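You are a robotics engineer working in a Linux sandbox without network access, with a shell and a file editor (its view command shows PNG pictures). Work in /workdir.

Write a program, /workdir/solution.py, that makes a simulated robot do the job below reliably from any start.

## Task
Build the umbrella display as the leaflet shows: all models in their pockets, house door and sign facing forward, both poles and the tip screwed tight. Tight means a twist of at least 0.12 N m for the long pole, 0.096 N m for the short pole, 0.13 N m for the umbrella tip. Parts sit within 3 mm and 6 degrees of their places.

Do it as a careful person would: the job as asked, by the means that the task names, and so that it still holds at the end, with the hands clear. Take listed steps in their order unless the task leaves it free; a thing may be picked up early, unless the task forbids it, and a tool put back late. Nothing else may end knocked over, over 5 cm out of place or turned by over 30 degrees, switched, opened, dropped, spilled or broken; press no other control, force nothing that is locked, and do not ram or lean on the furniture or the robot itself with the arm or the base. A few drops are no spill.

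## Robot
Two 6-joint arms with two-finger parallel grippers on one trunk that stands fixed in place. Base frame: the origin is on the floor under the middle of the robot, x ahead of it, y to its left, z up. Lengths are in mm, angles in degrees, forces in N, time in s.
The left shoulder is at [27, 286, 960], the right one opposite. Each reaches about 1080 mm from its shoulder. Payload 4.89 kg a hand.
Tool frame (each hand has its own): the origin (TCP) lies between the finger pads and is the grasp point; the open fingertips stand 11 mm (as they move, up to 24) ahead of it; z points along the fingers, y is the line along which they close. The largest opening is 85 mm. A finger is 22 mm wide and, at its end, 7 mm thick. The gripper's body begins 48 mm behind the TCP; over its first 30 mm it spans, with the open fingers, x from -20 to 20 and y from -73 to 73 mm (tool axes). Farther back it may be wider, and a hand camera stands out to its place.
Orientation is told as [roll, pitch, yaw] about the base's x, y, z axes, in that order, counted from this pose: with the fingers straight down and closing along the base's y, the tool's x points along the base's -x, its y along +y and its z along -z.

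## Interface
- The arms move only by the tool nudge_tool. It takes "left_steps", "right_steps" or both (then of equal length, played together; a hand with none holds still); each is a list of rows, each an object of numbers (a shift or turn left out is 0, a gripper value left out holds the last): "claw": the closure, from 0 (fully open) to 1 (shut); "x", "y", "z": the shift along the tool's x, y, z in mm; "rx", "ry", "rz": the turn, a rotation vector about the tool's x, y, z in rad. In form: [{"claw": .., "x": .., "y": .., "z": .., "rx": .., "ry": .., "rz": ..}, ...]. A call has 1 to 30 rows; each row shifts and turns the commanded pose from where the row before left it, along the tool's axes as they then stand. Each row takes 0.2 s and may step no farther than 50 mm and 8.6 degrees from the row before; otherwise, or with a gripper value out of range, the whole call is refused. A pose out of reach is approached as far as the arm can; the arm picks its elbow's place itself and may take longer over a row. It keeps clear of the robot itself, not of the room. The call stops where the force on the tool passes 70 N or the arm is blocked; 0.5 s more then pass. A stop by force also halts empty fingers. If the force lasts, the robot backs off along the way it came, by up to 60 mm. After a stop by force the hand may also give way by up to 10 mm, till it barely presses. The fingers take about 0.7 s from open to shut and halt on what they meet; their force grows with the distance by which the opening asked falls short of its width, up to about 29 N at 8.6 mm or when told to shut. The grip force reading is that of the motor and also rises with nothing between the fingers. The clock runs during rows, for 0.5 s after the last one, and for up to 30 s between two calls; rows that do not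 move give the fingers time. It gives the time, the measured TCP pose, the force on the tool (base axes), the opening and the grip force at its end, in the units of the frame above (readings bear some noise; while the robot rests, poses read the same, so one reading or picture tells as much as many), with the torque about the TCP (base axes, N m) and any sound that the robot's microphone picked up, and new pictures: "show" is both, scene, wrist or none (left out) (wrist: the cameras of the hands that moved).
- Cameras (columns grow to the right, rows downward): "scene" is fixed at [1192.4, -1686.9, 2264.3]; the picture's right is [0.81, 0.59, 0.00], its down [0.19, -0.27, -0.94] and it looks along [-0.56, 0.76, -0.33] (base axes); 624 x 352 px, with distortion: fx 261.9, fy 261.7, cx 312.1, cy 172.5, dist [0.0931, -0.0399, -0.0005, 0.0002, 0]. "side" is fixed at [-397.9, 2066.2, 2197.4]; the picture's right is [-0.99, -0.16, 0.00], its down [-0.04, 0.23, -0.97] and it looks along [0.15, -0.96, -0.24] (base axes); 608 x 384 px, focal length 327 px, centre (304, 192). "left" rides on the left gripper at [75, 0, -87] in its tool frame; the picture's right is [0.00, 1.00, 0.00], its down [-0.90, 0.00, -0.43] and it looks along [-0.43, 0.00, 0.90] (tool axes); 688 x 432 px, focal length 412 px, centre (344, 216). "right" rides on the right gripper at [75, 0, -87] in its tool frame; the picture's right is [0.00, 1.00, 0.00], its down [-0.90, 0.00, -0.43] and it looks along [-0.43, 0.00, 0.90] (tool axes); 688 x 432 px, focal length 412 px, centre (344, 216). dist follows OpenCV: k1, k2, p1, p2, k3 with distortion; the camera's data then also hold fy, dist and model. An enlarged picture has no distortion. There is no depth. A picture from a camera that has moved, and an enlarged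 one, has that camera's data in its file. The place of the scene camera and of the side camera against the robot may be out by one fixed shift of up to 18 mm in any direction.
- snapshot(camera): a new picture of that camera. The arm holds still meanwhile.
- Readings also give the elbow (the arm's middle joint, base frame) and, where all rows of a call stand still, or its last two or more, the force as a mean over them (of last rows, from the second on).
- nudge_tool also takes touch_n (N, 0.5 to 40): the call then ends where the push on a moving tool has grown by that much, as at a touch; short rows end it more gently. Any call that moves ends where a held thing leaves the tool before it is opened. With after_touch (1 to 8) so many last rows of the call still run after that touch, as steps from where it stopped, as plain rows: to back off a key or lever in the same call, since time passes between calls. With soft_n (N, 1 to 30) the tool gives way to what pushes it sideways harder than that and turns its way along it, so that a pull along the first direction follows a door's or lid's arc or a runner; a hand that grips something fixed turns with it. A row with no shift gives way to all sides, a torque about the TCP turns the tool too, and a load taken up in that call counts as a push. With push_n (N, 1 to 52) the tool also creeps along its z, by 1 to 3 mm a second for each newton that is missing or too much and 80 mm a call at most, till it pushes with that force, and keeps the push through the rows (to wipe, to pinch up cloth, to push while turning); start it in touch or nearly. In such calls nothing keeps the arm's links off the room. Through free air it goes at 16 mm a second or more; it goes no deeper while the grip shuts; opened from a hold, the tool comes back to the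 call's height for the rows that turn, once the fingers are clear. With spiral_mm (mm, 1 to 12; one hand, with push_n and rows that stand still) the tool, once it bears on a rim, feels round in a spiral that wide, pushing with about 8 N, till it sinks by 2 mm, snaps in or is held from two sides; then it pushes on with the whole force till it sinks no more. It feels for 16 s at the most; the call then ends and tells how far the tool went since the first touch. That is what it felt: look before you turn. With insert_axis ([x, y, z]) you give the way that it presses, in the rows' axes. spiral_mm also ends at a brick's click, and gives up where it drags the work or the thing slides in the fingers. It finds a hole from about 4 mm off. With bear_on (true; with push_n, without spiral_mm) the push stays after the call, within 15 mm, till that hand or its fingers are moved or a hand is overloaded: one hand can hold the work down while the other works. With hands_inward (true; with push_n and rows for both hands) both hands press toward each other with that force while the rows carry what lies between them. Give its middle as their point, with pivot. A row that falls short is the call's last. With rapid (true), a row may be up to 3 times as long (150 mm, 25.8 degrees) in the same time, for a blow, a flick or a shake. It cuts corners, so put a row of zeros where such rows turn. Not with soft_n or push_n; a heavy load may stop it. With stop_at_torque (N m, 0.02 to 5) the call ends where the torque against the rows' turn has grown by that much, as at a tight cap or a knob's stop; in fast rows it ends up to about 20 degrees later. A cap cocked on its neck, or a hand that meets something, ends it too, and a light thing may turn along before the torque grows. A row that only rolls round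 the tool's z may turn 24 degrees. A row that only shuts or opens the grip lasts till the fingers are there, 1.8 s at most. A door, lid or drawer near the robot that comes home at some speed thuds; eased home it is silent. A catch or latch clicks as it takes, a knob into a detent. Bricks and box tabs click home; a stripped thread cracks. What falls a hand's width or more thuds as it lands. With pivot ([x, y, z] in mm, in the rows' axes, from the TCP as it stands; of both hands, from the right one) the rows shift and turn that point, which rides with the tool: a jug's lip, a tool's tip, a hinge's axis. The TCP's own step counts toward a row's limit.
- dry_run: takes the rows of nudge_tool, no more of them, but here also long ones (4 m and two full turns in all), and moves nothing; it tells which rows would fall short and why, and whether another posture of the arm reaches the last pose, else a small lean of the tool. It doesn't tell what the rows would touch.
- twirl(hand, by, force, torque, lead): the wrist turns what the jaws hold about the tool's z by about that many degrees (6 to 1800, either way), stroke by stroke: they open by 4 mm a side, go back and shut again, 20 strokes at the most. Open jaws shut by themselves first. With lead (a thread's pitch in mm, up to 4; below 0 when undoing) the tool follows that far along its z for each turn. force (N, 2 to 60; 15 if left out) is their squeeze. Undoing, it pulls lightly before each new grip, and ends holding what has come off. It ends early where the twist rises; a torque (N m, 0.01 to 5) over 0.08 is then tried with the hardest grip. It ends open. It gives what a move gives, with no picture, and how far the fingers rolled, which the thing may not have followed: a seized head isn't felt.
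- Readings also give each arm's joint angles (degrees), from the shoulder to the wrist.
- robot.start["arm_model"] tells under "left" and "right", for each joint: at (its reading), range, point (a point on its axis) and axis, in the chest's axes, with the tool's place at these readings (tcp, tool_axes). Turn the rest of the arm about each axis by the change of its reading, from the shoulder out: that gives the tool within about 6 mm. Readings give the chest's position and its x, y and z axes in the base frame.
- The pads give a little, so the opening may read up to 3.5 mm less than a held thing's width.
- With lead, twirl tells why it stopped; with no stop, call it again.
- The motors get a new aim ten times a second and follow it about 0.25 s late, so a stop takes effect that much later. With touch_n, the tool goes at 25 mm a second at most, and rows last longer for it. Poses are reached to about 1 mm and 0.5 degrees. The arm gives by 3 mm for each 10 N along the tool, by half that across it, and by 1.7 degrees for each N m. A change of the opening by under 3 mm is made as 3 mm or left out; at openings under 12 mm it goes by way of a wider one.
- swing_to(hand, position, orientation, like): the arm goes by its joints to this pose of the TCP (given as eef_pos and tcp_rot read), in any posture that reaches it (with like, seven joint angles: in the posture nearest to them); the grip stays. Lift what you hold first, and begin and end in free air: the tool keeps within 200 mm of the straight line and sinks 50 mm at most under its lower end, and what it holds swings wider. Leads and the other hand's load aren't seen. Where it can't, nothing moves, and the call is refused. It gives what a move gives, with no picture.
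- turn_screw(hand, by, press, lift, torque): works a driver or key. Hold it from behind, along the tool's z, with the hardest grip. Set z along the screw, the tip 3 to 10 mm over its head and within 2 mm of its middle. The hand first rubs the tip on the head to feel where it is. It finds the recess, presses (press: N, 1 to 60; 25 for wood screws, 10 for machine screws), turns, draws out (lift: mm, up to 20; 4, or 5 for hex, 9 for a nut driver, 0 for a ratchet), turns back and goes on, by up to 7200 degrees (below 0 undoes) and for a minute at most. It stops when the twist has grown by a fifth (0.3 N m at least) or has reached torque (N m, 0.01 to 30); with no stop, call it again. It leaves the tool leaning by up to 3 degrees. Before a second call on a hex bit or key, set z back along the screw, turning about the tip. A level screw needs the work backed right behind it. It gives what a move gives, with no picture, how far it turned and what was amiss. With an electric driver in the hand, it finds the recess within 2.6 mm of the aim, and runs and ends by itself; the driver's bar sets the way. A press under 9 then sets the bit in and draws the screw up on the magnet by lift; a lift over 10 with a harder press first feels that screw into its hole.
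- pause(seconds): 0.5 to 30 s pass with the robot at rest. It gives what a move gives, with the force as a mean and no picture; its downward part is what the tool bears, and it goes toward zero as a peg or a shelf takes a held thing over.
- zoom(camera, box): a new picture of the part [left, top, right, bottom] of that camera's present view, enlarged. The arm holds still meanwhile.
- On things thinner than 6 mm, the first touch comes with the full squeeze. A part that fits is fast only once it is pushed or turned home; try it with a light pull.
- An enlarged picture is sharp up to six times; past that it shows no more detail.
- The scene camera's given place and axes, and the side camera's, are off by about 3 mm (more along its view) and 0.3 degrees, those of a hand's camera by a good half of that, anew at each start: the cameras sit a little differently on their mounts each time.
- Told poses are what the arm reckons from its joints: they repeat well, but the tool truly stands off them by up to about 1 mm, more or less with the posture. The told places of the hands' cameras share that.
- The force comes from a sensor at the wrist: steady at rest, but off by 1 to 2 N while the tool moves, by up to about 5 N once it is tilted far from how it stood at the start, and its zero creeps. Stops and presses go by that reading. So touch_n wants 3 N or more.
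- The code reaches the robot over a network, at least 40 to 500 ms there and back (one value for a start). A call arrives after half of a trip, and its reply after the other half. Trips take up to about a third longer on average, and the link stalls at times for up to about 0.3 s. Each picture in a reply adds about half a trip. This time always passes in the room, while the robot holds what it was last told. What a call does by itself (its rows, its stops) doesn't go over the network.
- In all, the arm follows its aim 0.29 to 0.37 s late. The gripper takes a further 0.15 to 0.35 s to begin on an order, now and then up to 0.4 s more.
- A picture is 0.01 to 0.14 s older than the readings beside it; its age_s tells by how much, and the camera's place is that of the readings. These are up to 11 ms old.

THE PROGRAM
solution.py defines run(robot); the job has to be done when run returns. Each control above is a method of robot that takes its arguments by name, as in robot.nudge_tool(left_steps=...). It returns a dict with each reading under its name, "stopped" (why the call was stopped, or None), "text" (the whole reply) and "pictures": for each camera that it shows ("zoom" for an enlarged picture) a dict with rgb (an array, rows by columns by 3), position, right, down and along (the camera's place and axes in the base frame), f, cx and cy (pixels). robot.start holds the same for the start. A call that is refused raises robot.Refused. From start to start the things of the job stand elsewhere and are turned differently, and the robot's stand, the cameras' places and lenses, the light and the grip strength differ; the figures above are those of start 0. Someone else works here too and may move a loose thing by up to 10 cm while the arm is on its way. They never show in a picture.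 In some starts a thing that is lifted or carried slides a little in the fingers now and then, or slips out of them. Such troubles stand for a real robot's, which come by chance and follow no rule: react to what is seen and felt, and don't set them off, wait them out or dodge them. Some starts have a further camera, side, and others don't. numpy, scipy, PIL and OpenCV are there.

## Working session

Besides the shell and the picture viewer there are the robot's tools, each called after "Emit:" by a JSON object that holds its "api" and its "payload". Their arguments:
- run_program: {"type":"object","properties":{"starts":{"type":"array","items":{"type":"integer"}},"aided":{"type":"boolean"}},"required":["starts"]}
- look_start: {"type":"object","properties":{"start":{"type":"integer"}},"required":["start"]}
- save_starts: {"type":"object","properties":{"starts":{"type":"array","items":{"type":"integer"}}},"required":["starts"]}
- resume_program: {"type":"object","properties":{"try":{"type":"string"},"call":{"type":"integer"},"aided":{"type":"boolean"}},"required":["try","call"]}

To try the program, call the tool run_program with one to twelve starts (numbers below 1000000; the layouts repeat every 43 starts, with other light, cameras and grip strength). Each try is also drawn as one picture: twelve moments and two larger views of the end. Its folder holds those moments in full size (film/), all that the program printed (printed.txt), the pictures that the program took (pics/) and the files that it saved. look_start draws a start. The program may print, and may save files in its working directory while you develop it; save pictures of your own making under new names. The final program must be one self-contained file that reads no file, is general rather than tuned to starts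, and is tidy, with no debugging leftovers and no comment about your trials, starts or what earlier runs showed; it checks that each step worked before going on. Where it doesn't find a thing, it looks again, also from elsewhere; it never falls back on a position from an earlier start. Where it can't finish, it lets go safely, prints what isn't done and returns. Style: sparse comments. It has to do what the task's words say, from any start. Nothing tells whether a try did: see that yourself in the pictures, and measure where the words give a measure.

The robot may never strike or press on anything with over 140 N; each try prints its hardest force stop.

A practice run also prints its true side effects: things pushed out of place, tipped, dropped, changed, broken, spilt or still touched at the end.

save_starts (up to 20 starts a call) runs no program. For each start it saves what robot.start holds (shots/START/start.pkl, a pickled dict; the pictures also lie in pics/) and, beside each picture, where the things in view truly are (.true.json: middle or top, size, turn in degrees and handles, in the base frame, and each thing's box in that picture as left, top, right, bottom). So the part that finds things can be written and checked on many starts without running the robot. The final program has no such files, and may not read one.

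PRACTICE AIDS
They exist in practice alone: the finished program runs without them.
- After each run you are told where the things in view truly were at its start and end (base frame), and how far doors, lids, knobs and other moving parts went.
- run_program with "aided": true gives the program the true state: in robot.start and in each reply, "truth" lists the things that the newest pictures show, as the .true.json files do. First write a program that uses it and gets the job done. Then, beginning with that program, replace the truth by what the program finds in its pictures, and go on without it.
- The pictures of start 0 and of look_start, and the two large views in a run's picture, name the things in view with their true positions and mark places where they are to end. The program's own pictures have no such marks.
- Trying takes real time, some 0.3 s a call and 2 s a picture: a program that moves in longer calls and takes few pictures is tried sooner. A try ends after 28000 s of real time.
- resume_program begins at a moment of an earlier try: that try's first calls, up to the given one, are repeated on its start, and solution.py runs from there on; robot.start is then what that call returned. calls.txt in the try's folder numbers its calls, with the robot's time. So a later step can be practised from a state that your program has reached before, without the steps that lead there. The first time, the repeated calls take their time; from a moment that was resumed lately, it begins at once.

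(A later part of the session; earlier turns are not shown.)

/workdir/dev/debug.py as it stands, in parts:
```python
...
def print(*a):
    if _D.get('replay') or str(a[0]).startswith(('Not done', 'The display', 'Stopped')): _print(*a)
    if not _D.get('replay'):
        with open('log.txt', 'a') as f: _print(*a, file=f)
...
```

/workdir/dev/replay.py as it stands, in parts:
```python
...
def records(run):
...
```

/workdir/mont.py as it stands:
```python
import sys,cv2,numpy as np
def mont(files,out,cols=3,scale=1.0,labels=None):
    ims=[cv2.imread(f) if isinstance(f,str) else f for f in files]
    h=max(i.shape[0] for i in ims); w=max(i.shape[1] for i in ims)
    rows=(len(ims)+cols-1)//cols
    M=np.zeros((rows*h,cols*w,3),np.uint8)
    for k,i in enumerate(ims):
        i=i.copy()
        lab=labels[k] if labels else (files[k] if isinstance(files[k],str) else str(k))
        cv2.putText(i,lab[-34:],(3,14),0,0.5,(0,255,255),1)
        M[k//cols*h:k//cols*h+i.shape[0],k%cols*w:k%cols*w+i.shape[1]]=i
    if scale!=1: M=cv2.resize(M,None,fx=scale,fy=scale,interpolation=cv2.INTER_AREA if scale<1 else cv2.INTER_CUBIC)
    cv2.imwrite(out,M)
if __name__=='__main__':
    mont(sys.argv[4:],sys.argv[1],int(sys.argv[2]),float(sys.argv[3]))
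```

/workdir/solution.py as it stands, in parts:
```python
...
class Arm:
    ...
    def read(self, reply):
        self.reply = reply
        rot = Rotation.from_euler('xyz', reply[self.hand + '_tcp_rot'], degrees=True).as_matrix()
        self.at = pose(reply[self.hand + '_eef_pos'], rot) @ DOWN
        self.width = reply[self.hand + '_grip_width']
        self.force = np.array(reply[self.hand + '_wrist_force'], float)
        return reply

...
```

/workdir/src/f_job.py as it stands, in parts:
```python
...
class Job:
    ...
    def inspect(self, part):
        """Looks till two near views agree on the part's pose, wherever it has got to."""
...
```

```bash
cd /workdir; cat src/a_head.py src/b_things.py src/d_arm.py src/e_plan.py
```

```text
"""Builds the umbrella display. The left hand assembles; the right hand fetches what lies out of its reach."""
import math
from collections import namedtuple
from functools import cached_property, lru_cache
from itertools import product, takewhile

import cv2
import numpy as np
from numpy.lib.stride_tricks import sliding_window_view
from scipy.spatial import ConvexHull
from scipy.spatial.transform import Rotation

UP = np.array([0.0, 0.0, 1.0])
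TABLE = 740.0


class Trouble(Exception):
    """A step did not work and has to be tried afresh."""


class BaseLost(Trouble):
    pass


# ---------------------------------------------------------------- poses

def pose(p=(0, 0, 0), rot=None):
    T = np.eye(4)
    T[:3, 3] = p
    if rot is not None:
        T[:3, :3] = rot
    return T


def shift(x=0.0, y=0.0, z=0.0):
    return pose((x, y, z))


def turn(axis, degrees):
    c, s = math.cos(math.radians(degrees)), math.sin(math.radians(degrees))
    i, j = {'x': (1, 2), 'y': (2, 0), 'z': (0, 1)}[axis]
    T = np.eye(4)
    T[i, i], T[i, j], T[j, i], T[j, j] = c, -s, s, c
    return T


def twist(v):
    return pose(v[:3], Rotation.from_rotvec(v[3:]).as_matrix())


def untwist(T):
    return np.r_[T[:3, 3], Rotation.from_matrix(T[:3, :3]).as_rotvec()]


def inv(T):
    return pose(-T[:3, :3].T @ T[:3, 3], T[:3, :3].T)


def apply(T, points):
    return np.asarray(points, float) @ T[:3, :3].T + T[:3, 3]


def norm(v):
    return np.linalg.norm(v, axis=-1)


def angle(A, B):
    return math.degrees(math.acos(np.clip(((A[:3, :3] * B[:3, :3]).sum() - 1) / 2, -1, 1)))


def gap(A, B):
    return float(norm(A[:3, 3] - B[:3, 3]))


def heading(T):
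    return math.degrees(math.atan2(T[1, 0], T[0, 0]))


def lean_of(T):
    """Degrees between the z axis of T and the upright line."""
    return math.degrees(math.acos(min(abs(T[2, 2]), 1)))


def between(A, B, step, swing=7.5):
    """Poses on the straight way from A (left out) to B."""
    v = untwist(inv(A) @ B)
    n = max(1, math.ceil(max(norm(v[:3]) / step, math.degrees(norm(v[3:])) / swing)))
    return [A @ twist(v * i / n) for i in range(1, n + 1)]


DOWN = turn('y', 180)


# ---------------------------------------------------------------- the kit

Grip = namedtuple('Grip', 'axis point width depths cost', defaults=[0])  # axis None: round about z
X, Y, Z = range(3)
BASE_TOP, POCKET_FLOOR, STUD_Y, PEG_STEP, PITCH, THREAD_RUN = 20, 15, 20, 52, 1.25, 5


class Thing:
    """seat: its place on the base. entry: how far it sinks into its pocket or over its stud.
    period: the turn about z after which it looks the same (0: round). falls: other ways it can lie.
    two_faced: only its paint tells front from back. pegged: it comes standing on the pole board."""

    def __init__(self, name, key, solids, seat=None, entry=0, grips=(), period=360, falls=(), torque=0,
                 two_faced=False, pegged=False):
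        self.name, self.key, self.model = name, PAINT_NAMES.index(key), Model(*solids)
        self.seat, self.entry, self.grips, self.period, self.torque = seat, entry, grips, period, torque
        self.two_faced, self.pegged = two_faced, pegged
        self.stacked = seat is not None and seat[2, 3] >= BASE_TOP
        self.rests = [np.eye(4)] + [shift(z=-apply(R, self.model.corners)[:, 2].min()) @ R for R in falls]
        keyed = max((s for s in solids if s.paint == self.key), key=lambda s: s.radius)
        self.anchor = keyed.centre
        self.skin = np.vstack([s.skin(8) for s in solids])
        self.pose, self.fixed, self.tight = None, False, False

    def headings(self, T, step):
        period = self.period if abs(T[2, 2]) > 0.99 else 360
        return range(0, period or 1, step)


def pocket(x, y):
    return box('teal', x, y, (19.9, 20.03))


def make_kit():
    sides = [turn('y', 90), turn('y', -90)]
    faces = [turn('x', 90), turn('x', -90)]
    over = [turn('x', 180)]
    dome = [(82.9, 1), (65.2, 21.2), (40.4, 36.6), (13.3, 42.2)]
    base = Thing('base', 'green', [
        box('teal', 100, 85, (0, 19.95)), box('green', (-100, 28.3), (-6.9, 85), (19.9, 20)),
        box('sky', (28.3, 100), (-6.9, 85), (19.9, 20)), box('grey', 100, (-47.6, -6.9), (19.9, 20)),
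        pocket((-77, -31.1), (11, 52.7)), pocket((37.3, 67.2), (-0.1, 67.6)), pocket(36.9, (-42.1, -9.6)),
        pocket(55.6, (-77.1, -62)), stud(BASE_TOP, 39.2, (0, STUD_Y))])
    board = Thing('pole board', 'wood', [
        box('wood', 75, 24.8, (0, 10)),
        *[lathe('wood', [(3.6, 10), (3.6, 19)], 12, (x, 0)) for x in (-PEG_STEP, 0, PEG_STEP)]], period=180)
    parts = [
        Thing('house', 'red', [
            box('green', 22.1, 20.1, (1.2, 8)), box('white', 18, 15, (8, 32.1)),
            mirrored('red', Y, [(-19.9, 17, 32.1), (19.9, 17, 32.1), (0, 17, 46.9)]),
            box('teal', 4.1, (-15.3, -14), (8, 23.9)),
            *[box('sky', x, (-15.3, -14), (17.5, 26)) for x in ((7.5, 14.6), (-14.6, -7.5))]],
            shift(-54, 31.9, POCKET_FLOOR), 5,
            [Grip(Y, (0, 0, 36), 34, (12, 7)), Grip(X, (0, 0, 32), 40, (12, 7), 2)],
            falls=[turn('y', 95), turn('y', -95), turn('x', 97), turn('x', -97), turn('y', 143), turn('y', -143)],
            two_faced=True),
        Thing('boat', 'orange', [
            box('sky', 14, 33.1, (1.1, 8)),
            mirrored('orange', X, [(x, y, z) for x, y in ((0, -30.4), (11.8, -5.6), (10.6, 27.9)) for z in (8, 19.3)]),
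            box('white', 7.6, (-3.7, 15.9), (19.3, 30)), box('black', 7.9, (-4, 8), (23.6, 27.6))],
            shift(52.3, 33.8, POCKET_FLOOR), 5,
            [Grip(X, (0, 6, 26), 16, (4, 1)), Grip(X, (0, 2, 16), 23.5, (5, 2), 1), Grip(Y, (0, 0, 6), 66, (3, 0), 6)],
            falls=[turn('y', 104), turn('y', -104), *over]),
        Thing('sign', 'teal', [box('teal', 55.3, 7.1, (1.1, 40)), box('white', 53.5, (-7.2, -6), (7.4, 38.4))],
              shift(0, -69.7, POCKET_FLOOR), 5,
              [Grip(Y, (0, 0, 28), 14, (12, 7)), Grip(Y, (25, 0, 25), 14, (10,), 3), Grip(Y, (-25, 0, 25), 14, (10,), 3),
               Grip(Z, (0, 0, 20), 40, (4, 0), 6)], falls=faces + sides + over, two_faced=True),
        Thing('car', 'blue', [
            box('grey', 36.2, 15.1, (1.2, 8)),
            mirrored('blue', Y, [(x, 12.7, z) for x, z in ((-34, 11.3), (33.8, 11.3), (-34, 21.3), (33.8, 18.9), (15.7, 22))]),
            mirrored('blue', Y, [(-24.3, 12.1, 20), (15.5, 12.1, 20), (-17.2, 11.6, 30.9), (6.1, 11.6, 30.9)]),
            mirrored('black', Y, [(12.8, 10, 23.3), (7.6, 10, 29.3), (5, 10, 26)]),
            mirrored('black', Y, [(-22.3, 10, 23.3), (-18.4, 10, 29.3), (-16, 10, 26)])],
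            shift(0, -25.9, POCKET_FLOOR), 5,
            [Grip(Y, (-1, 0, 18), 26, (7, 3)), Grip(X, (0, 0, 6), 72, (3, 0), 6)],
            falls=[turn('x', 99), turn('x', -99), *over]),
        Thing('foot ring', 'brass', [lathe('brass', [(15.1, 0), (15.1, 10)], 32), lathe('black', [(4.5, 9), (4.5, 10.03)], 16),
                                     lathe('black', [(4.5, -0.03), (4.5, 1)], 16)],
              shift(0, STUD_Y, BASE_TOP), 19, [Grip(None, (0, 0, 5), 30, (2.5, 0))], 0, sides[:1]),
        Thing('long pole', 'teal', [lathe('teal', [(8, 0), (8, 70)]), stud(70, 79)],
              shift(0, STUD_Y, 30), 4, [Grip(None, (0, 0, 58), 16, (12, 4))], 0, sides[:1], torque=0.22, pegged=True),
        Thing('short pole', 'white', [lathe('white', [(8.1, 0), (8.1, 50)]), stud(50, 77)],
              shift(0, STUD_Y, 100), 4, [Grip(None, (0, 0, 41), 16, (10, 4))], 0, sides[:1], torque=0.21, pegged=True),
        Thing('canopy', 'teal', [
            lathe('teal', dome, 8), *[lathe('white', [(r, z + 0.2) for r, z in dome], 8, span=(a, a + 45)) for a in (45, 225)],
            lathe('teal', [(13, 39), (13, 57)]), lathe('black', [(4.4, 50), (4.4, 57.03)], 16)],
            shift(0, STUD_Y, 111.2), 27, [Grip(None, (0, 0, 51), 26, (5.5, 2))], 180),
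        Thing('tip', 'brass', [lathe('brass', [(8.8, 0), (8.8, 12.1), (3.9, 18.1)]), lathe('brass', [(3.9, 18.1), (2.9, 30)], 16),
                               lathe('black', [(4, -0.03), (4, 1)], 12)],
              shift(0, STUD_Y, 168), 4,
              [Grip(None, (0, 0, 7), 17.6, (4.5, 2, 0, -2.5)), Grip(None, (0, 0, 29), 8, (4,), 9), Grip(Z, (0, 0, 15), 30, (4, 2), 9)], 0, sides[:1], torque=0.2)]
    return base, board, parts


def make_leaflet():
    """The room that the leaning leaflet takes, from its front edge back."""
    return Thing('leaflet', 'white', [mirrored('white', X, [(225, -4, 0), (225, 115, 270), (225, 150, 270), (225, 200, 0)])])


# ---------------------------------------------------------------- arms

UPPER_ARM, FOREARM, SIDE_STEP, WRIST_LINK, HAND_LENGTH = 425.0, 392.2, 133.5, 100.0, 242.0
FELL_SHORT = 'the arm fell short'


class Arm:
    def __init__(self, robot, hand):
        self.robot, self.hand = robot, hand
        self.side = 1 if hand == 'left' else -1
        self.root = np.add(robot.start['chest position'], robot.start['arm_model'][hand]['point'][0])
        self.read(robot.start)
        self.aim = self.at.copy()
        self.lens_fix = np.eye(4)
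        self.table_colour, self.calibrated = None, False
        self.load, self.hold, self.hold_view, self.grip_width = None, None, None, 0

    def read(self, reply):
        self.reply = reply
        rot = Rotation.from_euler('xyz', reply[self.hand + '_tcp_rot'], degrees=True).as_matrix()
        self.at = pose(reply[self.hand + '_eef_pos'], rot) @ DOWN
        self.width = reply[self.hand + '_grip_width']
        self.force = np.array(reply[self.hand + '_wrist_force'], float)
        return reply

    def joints(self, T, roll_limit=2.9):
        """Azimuth, shoulder, elbow, wrist pitch, wrist lean and roll for a tool pose; None out of reach."""
        z = T[:3, 2]
        w = T[:3, 3] - HAND_LENGTH * z - self.root
        radius = math.hypot(w[0], w[1])
        if radius < 230:
            return None
        azimuth = math.atan2(w[1], w[0]) + self.side * math.asin(SIDE_STEP / radius)
        out = np.array([math.cos(azimuth), math.sin(azimuth), 0])
        lean = math.asin(np.clip(z[1] * out[0] - z[0] * out[1], -1, 1))
        pitch = math.atan2(-z @ out, -z[2])
        link = out * math.cos(pitch) - UP * math.sin(pitch)
        w = w - WRIST_LINK * link
        far, high = w @ out, w[2]
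        c = (far ** 2 + high ** 2 - UPPER_ARM ** 2 - FOREARM ** 2) / (2 * UPPER_ARM * FOREARM)
        if not -0.8 < c < 0.95 or abs(lean) > 1.1 or not -1.75 < pitch < 1.1:
            return None
        elbow = math.acos(c)
        shoulder = math.atan2(far, high) - math.atan2(FOREARM * math.sin(elbow), UPPER_ARM + FOREARM * c)
        roll = math.atan2(-T[:3, 1] @ link, -T[:3, 0] @ link)
        return np.array([azimuth, shoulder, elbow, pitch, lean, roll]) if abs(roll) < roll_limit else None

    def chain(self, q):
        """Frames at the elbow, the two wrist joints and the TCP."""
        azimuth, shoulder, elbow, pitch, lean, roll = np.degrees(q)
        A = pose(self.root) @ turn('z', azimuth) @ turn('y', shoulder) @ shift(z=UPPER_ARM) @ turn('y', elbow)
        B = A @ shift(0, -self.side * SIDE_STEP, FOREARM) @ turn('y', pitch - shoulder - elbow)
        C = B @ shift(WRIST_LINK) @ turn('x', lean) @ turn('z', roll) @ DOWN
        return A, B, C, C @ shift(z=HAND_LENGTH)

    def links(self, q):
        """Points along the middle of the forearm and the wrist."""
        A, B, C, _ = self.chain(q)
        return np.vstack([apply(A, [(0, 0, FOREARM * k) for k in (0.5, 0.75, 1)]), B[:3, 3], apply(C, [(0, 0, 0), (0, 0, 45)])])

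    def arc(self, A, B, step):
        """Poses on the way from A to B by the joints, which never winds the wrist past its stop."""
        qa, qb = self.joints(A, 4), self.joints(B, 4)
        if qa is None or qb is None:
            return None
        probe = [self.chain(qa + (qb - qa) * i / 6)[3] for i in range(7)]
        n = max(1, *(math.ceil(6.3 * max(gap(a, b) / step, angle(a, b) / 7.5)) for a, b in zip(probe, probe[1:])))
        return [self.chain(qa + (qb - qa) * i / n)[3] for i in range(1, n)] + [B]

    def nudge(self, rows, **options):
        return self.read(self.robot.nudge_tool(**{self.hand + '_steps': rows}, **options))

    def resync(self):
        """Takes up the commanded pose again after a move that ended elsewhere."""
        self.aim = pose(self.at[:3, 3], (self.aim if angle(self.at, self.aim) < 0.8 else self.at)[:3, :3])

    def follow(self, way, rest=1, **options):
        """Runs through the poses; returns why it was stopped, or None."""
        poses = []
        for T in way:
            poses += between(poses[-1] if poses else self.aim, T, 48, 8.4)
        poses += [poses[-1]] * rest
        for i in range(0, len(poses), 30):
            rows, start = [], self.aim
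            for T in poses[i:i + 30]:
                rows.append(dict(zip(('x', 'y', 'z', 'rx', 'ry', 'rz'), map(float, untwist(inv(self.aim) @ T)))))
                self.aim = T
            stopped = self.nudge(rows, **options)['stopped']
            if gap(self.at, self.aim) > 5 + gap(start, self.aim) / 60 or angle(self.at, self.aim) > 2.5:
                stopped = stopped or FELL_SHORT
            if stopped or gap(self.at, self.aim) > 2 and gap(start, self.aim) > 20:
                self.resync()
            if stopped:
                return stopped
        return None

    def line(self, T, step=25, **options):
        return self.follow(between(self.aim, T, step), **options)

    def toward(self, T, step=25, **options):
        """Moves by what still parts the measured pose from T."""
        return self.line(T @ inv(self.at) @ self.aim, step, **options)

    def settle(self, T):
        for _ in range(4):
            if gap(self.at, T) < 0.22 and angle(self.at, T) < 0.17:
                return
            stopped = self.toward(T, 5)
            if stopped:
                raise Trouble(stopped)

    def press(self, force, spiral):
        """Pushes straight down, feeling round for the way in."""
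        self.nudge([{}] * 3, push_n=force, spiral_mm=spiral, insert_axis=[float(v) for v in -self.at[2, :3]])
        self.resync()

    def grip(self, width):
        self.nudge([{'claw': float(np.clip(1 - width / 85, 0, 1))}])


# ---------------------------------------------------------------- planning

Plan = namedtuple('Plan', 'cost arm grip lying pick opening goal')
CROWDING = {12: 0, 7: 0.2, 4: 0.8, 2: 2.5, 1: 5}  # cost of working with that much clearance
HOVER = 45


def takes(part, T):
    """Cost, grip, the part's pose and the tool's pose for each way to take the part at T."""
    T = levelled(part, T)
    for grip in part.grips:
        if grip.axis is not None:
            spins = [0, 180]
        elif abs(T[2, 2]) > 0.85:
            spins = range(0, 360, 15)
        else:
            spins = [math.degrees(math.atan2(T[2, 1], T[2, 0])) + a for a in (0, 180)]
        for spin in spins:
            if grip.axis is None:
                lying, across = T, (T @ turn('z', spin))[:3, Y]
                if not part.period:
                    lying = T @ turn('z', spin)
            else:
                lying, across = T, T[:3, grip.axis] * (-1 if spin else 1)
            if abs(across[2]) > 0.4:
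                continue
            down = across * across[2] - UP
            square = max((s * T[:3, k] for k in range(3) for s in (1, -1)), key=lambda v: v @ down)
            down = square if square @ down > 0.9 and abs(square @ across) < 0.01 else down / norm(down)
            frame = pose(apply(T, grip.point), np.column_stack([np.cross(across, down), across, down]))
            for tilt, (rank, depth) in product(range(-60, 61, 15), enumerate(grip.depths)):
                for side in (0, 5, -5) if tilt or abs(T[2, 2]) < 0.85 else (0,):
                    pick = frame @ turn('y', tilt) @ shift(side, 0, depth - fingertip(grip.width))
                    yield grip.cost + (lean_of(pick) / 30) ** 2 + rank + abs(side) / 8, grip, lying, pick


def fits(part, hold, width):
    """Whether the shut fingers touch the part only with their pads."""
    points = apply(inv(hold), hand_points(round(width) + 3))
    points = points[norm(points - part.model.centre) < part.model.radius + 2]
    return all(((points @ s.normals.T + s.offsets).max(1) > 1).all() for s in part.model.solids)


def elbow_room(arm, room, T, width, opening):
    """The clearance of the hand at T, opened that far and free to shut; 0 if it can't get there from above."""
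    q = arm.joints(T)
    if q is None or arm.joints(shift(z=HOVER) @ T) is None or not room.above(arm.links(q), 60, 62):
        return 0
    return room.clearance(apply(T @ shift(z=fingertip(width) - fingertip(opening)), hand_points(round(opening))))


def placing(arm, room, part, hold, width, goals, roll=0):
    """The cheapest of the goal poses for a part held like this, with its cost."""
    options, best = [], (math.inf, None)
    for goal in goals:
        T = goal @ inv(hold)
        q = arm.joints(T) if -T[2, 2] > 0.2 else None
        if q is not None and arm.joints(shift(z=part.entry + 30) @ T) is not None:
            options.append(((lean_of(T) / 30) ** 2 + abs(q[5]) / 8 + abs(q[5] - roll) / 8 + q[4] ** 2 + max(q[3], 0), T, goal))
    for cost, T, goal in sorted(options, key=lambda o: o[0]):
        if cost >= best[0]:
            break
        cost += CROWDING.get(elbow_room(arm, room, T, width, min(width + 6, 85)), math.inf)
        if cost < best[0]:
            best = cost, goal
    return best


def plan_move(arms, room, part, T, goals):
    """The cheapest way for one hand to take the part at T and set it down at one of the goals."""
    best, fitting, placings = None, {}, {}
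    for cost, grip, lying, pick in sorted(takes(part, T), key=lambda t: t[0]):
        if best and cost >= best.cost:
            break
        hold = inv(pick) @ lying
        key = (hold.round(2) + 0.0).tobytes()
        for arm in arms:
            q = arm.joints(pick)
            if q is not None and key not in fitting:
                fitting[key] = fits(part, hold, grip.width)
            if q is None or not fitting[key]:
                continue
            if (arm, key) not in placings:
                placings[arm, key] = placing(arm, room, part, hold, grip.width, goals)
            total = cost + placings[arm, key][0] + abs(q[5]) / 8 + q[4] ** 2 + max(q[3], 0) + 1.5 * (arm.side < 0)
            for play in (7, 4, 2):
                if total + CROWDING[play] >= (best.cost if best else math.inf):
                    break
                opening = min(grip.width + 2 * play + 1, 85)
                clear = min(elbow_room(arm, room, pick, grip.width, opening), play + 5 * (play == 7))
                if clear and (not best or total + CROWDING[clear] < best.cost):
                    best = Plan(total + CROWDING[clear], arm, grip, lying, pick, opening, placings[arm, key][1])
    return best


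def route(arm, room, goal):
    """Poses that take the hand and its load to the goal, as low as is safely clear; None if there are none."""
    points = hand_points(round(min(arm.width, 85)))[::3]
    if arm.load:
        points = np.vstack([points, apply(arm.hold, arm.load.skin)])

    def raised(T, level):
        T = shift(z=max(level - T[2, 3], 0)) @ T
        inward = (arm.root - T[:3, 3]) * (1, 1, 0)
        return next((U for U in (pose(inward / norm(inward) * d) @ T for d in range(0, 150, 10)) if arm.joints(U, 4) is not None), T)

    def clear(T):
        q = arm.joints(T, 4)
        return q is not None and room.above(apply(T, points), 25, 18) and room.above(arm.links(q), 60, 75)

    lowest = min(arm.aim[2, 3], goal[2, 3])
    for level in np.arange(lowest if arm.load else max(lowest, TABLE + 125), 1250, 10 if arm.load else 20):
        A, B = raised(arm.aim, level), raised(goal, level)
        arc = arm.arc(A, B, 32 if arm.load else 46)
        if arc and clear(A) and all(map(clear, arc)):
            up, down = between(arm.aim, A, 25), between(B, goal, 20)
            return up * (gap(arm.aim, A) > 0.1) + arc + down * (gap(B, goal) > 0.1)
    return None


def vantages(arm, room, centre, stand_off, leans=(0, 20, 40)):
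    """Lean and pose for each way in which the arm can look at the point."""
    outward = math.degrees(math.atan2(*(centre - arm.root)[1::-1]))
    for lean, yaw in product(leans, range(-150, 151, 15)):
        T = pose(centre) @ turn('z', outward) @ turn('y', -lean) @ turn('z', yaw) @ DOWN @ shift(22, 0, -stand_off)
        q = arm.joints(T)
        if q is not None and room.above(apply(T, hand_points(85)[::3]), 25, 20) and room.above(arm.links(q), 60, 80):
            yield lean, T
```

```bash
cd /workdir; ls runs/021_start5 | head -30; ls runs | tail -20
```

```text
calls.txt
film
film.png
holds.pkl
log.txt
o031.jpg
o033.jpg
o036.jpg
o039.jpg
o048.jpg
o051.jpg
o061.jpg
o063.jpg
o065.jpg
o067.jpg
o070.jpg
o073.jpg
o081.jpg
o083.jpg
o086.jpg
o089.jpg
o098.jpg
o101.jpg
o111.jpg
o113.jpg
o115.jpg
o117.jpg
o120.jpg
o123.jpg
o132.jpg
016_start23
016_start27
016_start3
016_start4
016_start6
016_start7
016_start9
017_start0
018_start0
019_start0
020_start0
020_start1
020_start2
020_start3
021_start1
021_start2
021_start4
021_start5
021_start6
021_start7
```

```bash
cd /workdir; cat dev/debug.py; cat dev/replay.py; cat dev/t_plan.py; cat show.sh
```

```text
# ================= DEBUG (dev builds only)
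import time as _time, pickle as _pickle, os as _os
np.set_printoptions(precision=2, suppress=True, linewidth=200)
_D = dict(n=0, truth={}, job=None, clock=0, calls=0)
_NAME = {'base': 'display base', 'house': 'display house', 'boat': 'display boat', 'sign': 'display sign', 'car': 'display car', 'canopy': 'umbrella canopy', 'tip': 'umbrella tip'}
_print = print
def print(*a):
    if _D.get('replay') or str(a[0]).startswith(('Not done', 'The display', 'Stopped')): _print(*a)
    if not _D.get('replay'):
        with open('log.txt', 'a') as f: _print(*a, file=f)
def _p(*a): print('[%3d]' % _D['calls'], *a)
def _tw(T): return np.r_[T[:3, 3], np.degrees(untwist(T)[3:])].round(2)
def _err(t):
    x = _D['truth'].get(_NAME.get(t.name, t.name))
    if not x or t.pose is None: return ''
    return 'err %s yaw %.0f tilt %.0f/%s' % ((apply(t.pose, t.model.centre) - x['centre']).round(1), (heading(t.pose) - x['yaw'] + t.period / 2) % t.period - t.period / 2 if t.period else 0, lean_of(t.pose), x['tilt'])
def _rec(k, kw, out):
    if _D.get('replay'): return
    o = dict(out); o['pictures'] = {c: {a: b for a, b in p.items() if a != 'rgb'} for c, p in out.get('pictures', {}).items()}
    with open('replies.pkl', 'ab') as f: _pickle.dump((k, kw, o), f)
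class _Robot:
    def __init__(s, r): s.r = r; s.start = r.start; s.Refused = r.Refused
    def __getattr__(s, k):
        def f(**kw):
            out = getattr(s.r, k)(**kw); _D['calls'] += 1; _D['clock'] = out.get('clock', _D['clock'])
            for t in out.get('truth', []): _D['truth'][t['name']] = t
            _rec(k, kw, out)
            if k == 'twirl' or 'push_n' in kw: _p('   ', k, {a: b for a, b in kw.items() if 'steps' not in a and a != 'insert_axis'}, 'TIGHT' if 'torque asked' in out['text'] else '', [(a, out[a]) for a in out if 'rolled' in a or 'went' in a], out.get('left_eef_pos'))
            elif out.get('stopped') and 'as much as was asked' not in out['stopped']: _p('    stopped:', out['stopped'][:150], out.get('left_eef_pos'), out.get('left_wrist_force'))
            for a in out:
                if 'sound' in a or 'heard' in a: _p('    sound', out[a])
            return out
        return f
def _wrap(cls, name, after=None, before=None):
    f = getattr(cls, name)
    def g(self, *a, **k):
        if before: before(self, *a, **k)
        r = f(self, *a, **k)
        if after: after(self, r, *a, **k)
        return r
    setattr(cls, name, g)
def _overlay(job, view, *a):
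    _D['job'] = job; _D['view'] = view
    im = view.rgb[:, :, ::-1].copy(); sc = job.scene()
    for i, own in enumerate(sc):
        if own[0] is job.leaflet.model: continue
        p = outline(view, [own], sc[:i] + sc[i + 1:])[0]
        if len(p): im[view.index(view.project(p))] = (255, 0, 255)
    cv2.imwrite('o%03d.jpg' % _D['calls'], im[::-1, ::-1])
_wrap(Job, 'look', lambda j, v, *a: _overlay(j, v))
_wrap(Job, 'survey', lambda j, r: _p('survey', [(t.name, _err(t) if t.pose is not None else None) for t in j.things if t.pose is None or norm(apply(t.pose, t.model.centre) - _D['truth'].get(_NAME.get(t.name, t.name), dict(centre=apply(t.pose, t.model.centre)))['centre']) > 8]))
_wrap(Job, 'calibrate', lambda j, r, arm: _p('calibrated', arm.hand, _tw(arm.lens_fix), _tw(j.base.pose)))
_wrap(Job, 'find', lambda j, r, t, v, least: j.table_top is not None and _p('  find%d' % len(v), '%.2f' % r, v[-1].arm.hand[0], None if t.pose is None else t.pose[:3, 3].round(1), 'off', None if t.pose is None else np.round(j.offset(t, t.pose), 1), _err(t)))
_wrap(Job, 'take', lambda j, r, p, pl, *a: _p('  took', p.name, 'width', pl.arm.width), lambda j, p, pl, *a: _p('  plan', p.name, pl.arm.hand, 'cost %.1f' % pl.cost, 'grip', pl.grip.axis, pl.grip.width, 'open', pl.opening, 'lean %.0f/%.0f' % (lean_of(pl.pick), lean_of(pl.goal @ inv(pl.lying) @ pl.pick)), 'goal', pl.goal[:3, 3]))
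def _hold(j, r, arm):
    v = _D['view']; _overlay(j, v); x = _D['truth'].get(_NAME.get(arm.load.name, arm.load.name))
    err = apply(inv(v.tool), [apply(v.tool @ arm.hold, arm.load.model.centre), x['centre']]) if x else np.zeros((2, 3))
    _p('  hold', 'stayed %.2f' % stayed(_D['ref'], v, arm.load.model, _D['hold']), 'same' if arm.hold is _D['hold'] else _tw(arm.hold @ inv(_D['hold']))[3:].round(1).tolist() + [round(gap(arm.hold, _D['hold']), 1)], 'q %.2f' % agreement([v], arm.load.model, v.tool @ arm.hold, j.scene(arm.load))[0], 'est-true', (err[0] - err[1]).round(1), 'tilt %.0f/%s' % (lean_of(v.tool @ arm.hold), x and x['tilt']), 'off', _tw(inv(j.base.pose @ arm.load.seat) @ arm.at @ arm.hold)[:3].round(1))
    _D['holds'].append((_D['refcall'] if _D['ref'] is _D.get('ref0') else _D['refcall'], _D['calls'], arm.load.name, _D['hold'], arm.hold, [(t.name, t.pose) for t in j.things if t.pose is not None]))
    if arm.hold is not _D['hold']: _D['refcall'] = _D['calls']
    if not _D.get('replay'): _pickle.dump(_D['holds'], open('holds.pkl', 'wb'))
_D['holds'] = []
_wrap(Job, 'check_hold', _hold, lambda j, arm: _D.update(hold=arm.hold, ref=arm.hold_view))
_wrap(Job, 'fit_hold', lambda j, r, arm, view, *a: view is arm.hold_view and _D.update(refcall=_D['calls']))
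_wrap(Job, 'install', lambda j, r, p: _p('INSTALLED' if r else 'FAILED', p.name, 'cpu %.0f' % _time.process_time()), lambda j, p: _p('==', p.name))
_run = run
def run(robot):
    for t in robot.start.get('truth', []): _D['truth'][t['name']] = t
    _rec('start', {}, robot.start)
    _run(_Robot(robot))
# exec after setting RUN; gives Fake robot; play(RUN, upto) runs the current source against the recorded replies
import pickle,glob,sys,time,os
sys.path.insert(0,'/workdir')
from mont import mont
for _f in ('src/a_head.py','src/b_shapes.py','src/b_things.py','src/c_vision.py','src/c_world.py','src/d_arm.py','src/e_plan.py','src/f_job.py'): exec(compile(open('/workdir/'+_f).read(),_f,'exec'))
np.set_printoptions(precision=2,suppress=True,linewidth=200)
class Done(BaseException): pass
def records(run):
    out=[]
    with open(run+'/replies.pkl','rb') as f:
        while True:
            try: out.append(pickle.load(f))
            except EOFError: break
    pics=[p for p in sorted(glob.glob(run+'/pics/*.png'),key=lambda p:int(os.path.basename(p).split('_')[0])) if not os.path.basename(p).startswith('000')]
    for k,kw,o in out[1:]:
        for c,p in o['pictures'].items(): p['file']=pics.pop(0)
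    return out
class Fake:
    class Refused(Exception): pass
    def __init__(s,run,upto=10**9):
        s.rec=records(run); s.start=s.rec[0][2]; s.i=0; s.upto=upto
    def __getattr__(s,k):
        def f(**kw):
            s.i+=1
            if s.i>=len(s.rec) or s.i>s.upto: raise Done()
            k2,kw2,o=s.rec[s.i]
            if k2!=k: print('DIVERGED at',s.i,k,k2); raise Done()
            for c,p in o['pictures'].items(): p['rgb']=cv2.imread(p['file'])[:,:,::-1]
            return o
        return f
def draw(view,own,others,reach=1.0,k=1):
    im=cv2.resize(view.rgb[:,:,::-1].copy(),None,fx=k,fy=k,interpolation=cv2.INTER_CUBIC)
    p,n,t,w,d=trace(view,own,others,reach); u=view.project(p); q=u+n*(t-(u*n).sum(1))[:,None]
    for a,b,ww,dd in zip(u,q,w,d):
        cv2.circle(im,tuple(np.rint((a+.5)*k-.5).astype(int)),1 if k>1 else 0,(0,255,255) if dd else (255,255,0),-1)
        if ww>.12: cv2.line(im,tuple(np.rint((a+.5)*k-.5).astype(int)),tuple(np.rint((b+.5)*k-.5).astype(int)),(255,0,255),1)
    return np.ascontiguousarray(im[::-1,::-1])
exec(open('dev/lib.py').read())
import json
NAME={'base':'display base','pole board':'pole board','house':'display house','boat':'display boat','sign':'display sign','car':'display car','foot ring':'foot ring','long pole':'long pole','short pole':'short pole','canopy':'umbrella canopy','tip':'umbrella tip'}
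def mkjob(s):
    th={}
    for f in glob.glob(f'shots/{s}/pics/*.true.json'):
        for t in json.load(open(f))['things']: th[t['name']]=t
    J=Job(NS(start=pickle.load(open(f'shots/{s}/start.pkl','rb'))))
    for t in J.things:
        x=th.get(NAME.get(t.name))
        if x: t.pose=true_pose(x) if x['tilt']<45 else pose(x['centre'])@turn('z',(s*77)%360)@turn('y',90)@shift(z=-15)
    if J.base.pose is None: return None
    x=th.get('leaflet'); J.leaflet.pose=shift(*x['centre'][:2],740)@turn('z',x['yaw'])@shift(0,-97) if x else J.base.pose@shift(-80,215)
    c=np.vstack([apply(t.pose,t.model.corners) for t in J.things if t.pose is not None and t is not J.leaflet])
    J.table_top=cv2.convexHull((c[:,1::-1]-MAP_ORIGIN[::-1]).astype(np.int32))
    return J
def show(p,direct=True): return '%s%s%.0f/%.0f(%.1f)'%('' if direct else 'STAGE ',p.arm.hand[0].upper(),lean_of(p.pick),lean_of(p.goal@inv(p.lying)@p.pick),p.cost)
if __name__=='__main__':
  for s in range(32):
    J=mkjob(s); line='%2d '%s; t0=time.time()
    if not J: continue
    for p in J.parts:
        if p.pose is not None and (len(sys.argv)<2 or p.name in sys.argv):
            pl=plan_move(J.arms,J.room(p),p,p.pose,J.seats(p))
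            if pl and pl.cost<12: line+='' if pl.cost<1.5 else p.name[:5]+' '+show(pl)+' '
            else:
                pl=J.plan_stopover(p); line+=p.name[:5]+' '+(show(pl,False) if pl else 'NONE')+' '
        p.pose=J.base.pose@p.seat
    print(line,'%.1fs'%(time.time()-t0),flush=True)
#!/bin/bash
f=$1/log.txt; [ -f $f ] || f=$1/printed.txt
grep -v 'changed by as much' $f | sed -e 's/  */ /g' -e 's/\[ /[/g' -e 's/ \]/]/g' -e 's/ [0-9]*s\]/]/' -e "s/'hand': //; s/'force': 15, //; s/, 'lead': 1.25//; s/the \(left\|right\) tool went since the first touch/went/; s/nudge_tool {'push_n': 8, /{/" | cut -c1-200
```

View /workdir/runs/021_start5/film.png

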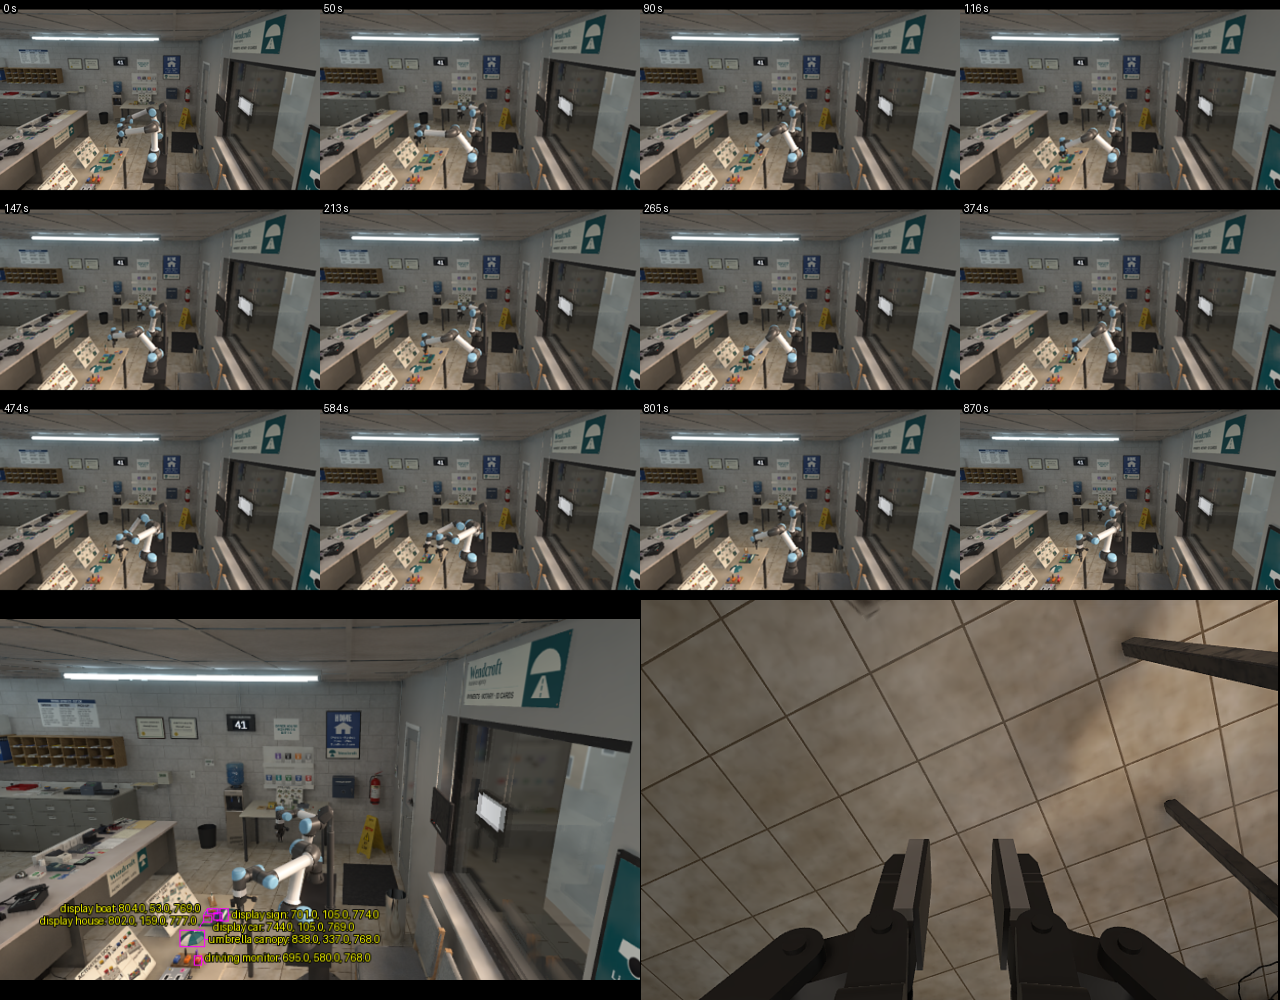

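```bash
cd /workdir; python - <<'E'
from mont import mont
import inspect
print(inspect.getsource(mont))
E
ls runs/021_start5/o*.jpg | sed 's/.*\///' | tr '\n' ' '; cat dev/crop.py; cat dev/views.py
```

```text
def mont(files,out,cols=3,scale=1.0,labels=None):
    ims=[cv2.imread(f) if isinstance(f,str) else f for f in files]
    h=max(i.shape[0] for i in ims); w=max(i.shape[1] for i in ims)
    rows=(len(ims)+cols-1)//cols
    M=np.zeros((rows*h,cols*w,3),np.uint8)
    for k,i in enumerate(ims):
        i=i.copy()
        lab=labels[k] if labels else (files[k] if isinstance(files[k],str) else str(k))
        cv2.putText(i,lab[-34:],(3,14),0,0.5,(0,255,255),1)
        M[k//cols*h:k//cols*h+i.shape[0],k%cols*w:k%cols*w+i.shape[1]]=i
    if scale!=1: M=cv2.resize(M,None,fx=scale,fy=scale,interpolation=cv2.INTER_AREA if scale<1 else cv2.INTER_CUBIC)
    cv2.imwrite(out,M)

o031.jpg o033.jpg o036.jpg o039.jpg o048.jpg o051.jpg o061.jpg o063.jpg o065.jpg o067.jpg o070.jpg o073.jpg o081.jpg o083.jpg o086.jpg o089.jpg o098.jpg o101.jpg o111.jpg o113.jpg o115.jpg o117.jpg o120.jpg o123.jpg o132.jpg o135.jpg o145.jpg o147.jpg o149.jpg o151.jpg o154.jpg o157.jpg o166.jpg o169.jpg o179.jpg o181.jpg o183.jpg o185.jpg o188.jpg o191.jpg o200.jpg o203.jpg o213.jpg o215.jpg o217.jpg o221.jpg o235.jpg o238.jpg o241.jpg o244.jpg o253.jpg o256.jpg o267.jpg o278.jpg o289.jpg o300.jpg o311.jpg o322.jpg o334.jpg o341.jpg o343.jpg o346.jpg o349.jpg o361.jpg o363.jpg o366.jpg o368.jpg o371.jpg o373.jpg o376.jpg o378.jpg o381.jpg o383.jpg o386.jpg o388.jpg o391.jpg o393.jpg o396.jpg o399.jpg o402.jpg o405.jpg o408.jpg o410.jpg o413.jpg o415.jpg o418.jpg o421.jpg o424.jpg o427.jpg import sys,cv2
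sys.path.insert(0,'/workdir')
from mont import mont
# crop.py cols scale x0 y0 x1 y1 files
c,k,x0,y0,x1,y1=sys.argv[1:7]
mont([cv2.resize(cv2.imread(f)[int(y0):int(y1),int(x0):int(x1)],None,fx=float(k),fy=float(k),interpolation=cv2.INTER_CUBIC) for f in sys.argv[7:]],'/workdir/pics/m.png',int(c),1,[f.replace('runs/','') for f in sys.argv[7:]])
exec(open('/workdir/dev/replay.py').read())
from types import SimpleNamespace as NS
import re
NAME = {'base': 'display base', 'house': 'display house', 'boat': 'display boat', 'sign': 'display sign', 'car': 'display car', 'canopy': 'umbrella canopy', 'tip': 'umbrella tip'}
def tw(T): return np.r_[T[:3,3],np.degrees(untwist(T)[3:])].round(2)
class Run:
    def __init__(s,run):
        s.run=run; s.fake=Fake(run); s.rec=s.fake.rec
        s.arms={h:Arm(s.fake,h) for h in('left','right')}
        snaps=[(kw['camera'],o['pictures'][kw['camera']]['file']) for k,kw,o in s.rec if k=='snapshot'][:8]
        for h,a in s.arms.items():
            a.table_colour=np.median([cv2.imread(f)[:300:4,::4,::-1] for c,f in snaps if c==h],axis=(0,1,2))
        for m in re.finditer(r'calibrated (\w+) \[([^\]]*)\]',open(run+'/printed.txt').read()):
            v=np.array(m.group(2).split(),float); s.arms[m.group(1)].lens_fix=twist(np.r_[v[:3],np.radians(v[3:])])
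    def view(s,i):
        k,kw,o=s.rec[i]; h=kw['camera']; j=i
        while h+'_eef_pos' not in s.rec[j][2]: j-=1
        a=s.arms[h]; a.read(s.rec[j][2]); p=dict(o['pictures'][h]); p['rgb']=cv2.imread(p['file'])[:,:,::-1]
        v=View(p,a); v.truth={t['name']:t for t in o.get('truth',[])}; v.width=a.width
        return v
def crop(im,v,c,r=70,k=3):
    u=v.size-1-v.project(c); x,y=np.clip(u,r,v.size-r).astype(int)
    return im[(y-r)*k:(y+r)*k,(x-r)*k:(x+r)*k]
```

```bash
cd /workdir; python dev/crop.py 2 1 0 0 688 432 runs/021_start5/o{238,256,322,361}.jpg; python - <<'E'
exec(open('dev/replay.py').read())
R=records('runs/021_start5')
for i in (238,244,256,267,278,363):
    print(i,[(t['name'],t['centre'],t['yaw'],t['tilt']) for t in R[i][2].get('truth',[]) if t['name'] in('long pole','display base','foot ring','short pole','umbrella tip','pole board')])
E
```

```text
238 [('long pole', [894.0, -158.0, 789.0], -61.0, 0), ('short pole', [868.0, -113.0, 788.0], -61.0, 0), ('pole board', [868.0, -113.0, 753.0], -61.0, 0), ('display base', [770.0, 105.0, 759.0], -90.0, 0)]
244 [('long pole', [894.0, -158.0, 789.0], -61.0, 0), ('short pole', [868.0, -113.0, 788.0], -61.0, 0), ('pole board', [868.0, -113.0, 753.0], -61.0, 0), ('display base', [770.0, 105.0, 759.0], -90.0, 0)]
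256 [('foot ring', [790.0, 105.0, 765.0], 92.0, 0), ('long pole', [791.0, 104.0, 825.0], -104.0, 0), ('short pole', [869.0, -113.0, 788.0], -60.0, 0), ('display base', [770.0, 105.0, 759.0], -90.0, 0), ('pole board', [869.0, -113.0, 753.0], -60.0, 0)]
267 [('foot ring', [790.0, 105.0, 765.0], 92.0, 0), ('long pole', [792.0, 105.0, 826.0], -104.0, 0), ('short pole', [869.0, -113.0, 788.0], -60.0, 0), ('display base', [770.0, 105.0, 759.0], -90.0, 0), ('pole board', [869.0, -113.0, 753.0], -60.0, 0)]
278 [('foot ring', [790.0, 105.0, 765.0], 92.0, 0), ('long pole', [790.0, 103.0, 825.0], -105.0, 0), ('short pole', [869.0, -113.0, 788.0], -60.0, 0), ('display base', [770.0, 105.0, 759.0], -90.0, 0), ('pole board', [869.0, -113.0, 753.0], -60.0, 0)]
363 [('foot ring', [790.0, 105.0, 765.0], 92.0, 0), ('long pole', [665.0, 1.0, 748.0], -102.0, 90), ('short pole', [869.0, -113.0, 788.0], -60.0, 0), ('umbrella tip', [588.0, 114.0, 749.0], -152.0, 90), ('display base', [770.0, 105.0, 759.0], -90.0, 0), ('pole board', [869.0, -113.0, 753.0], -60.0, 0)]
```

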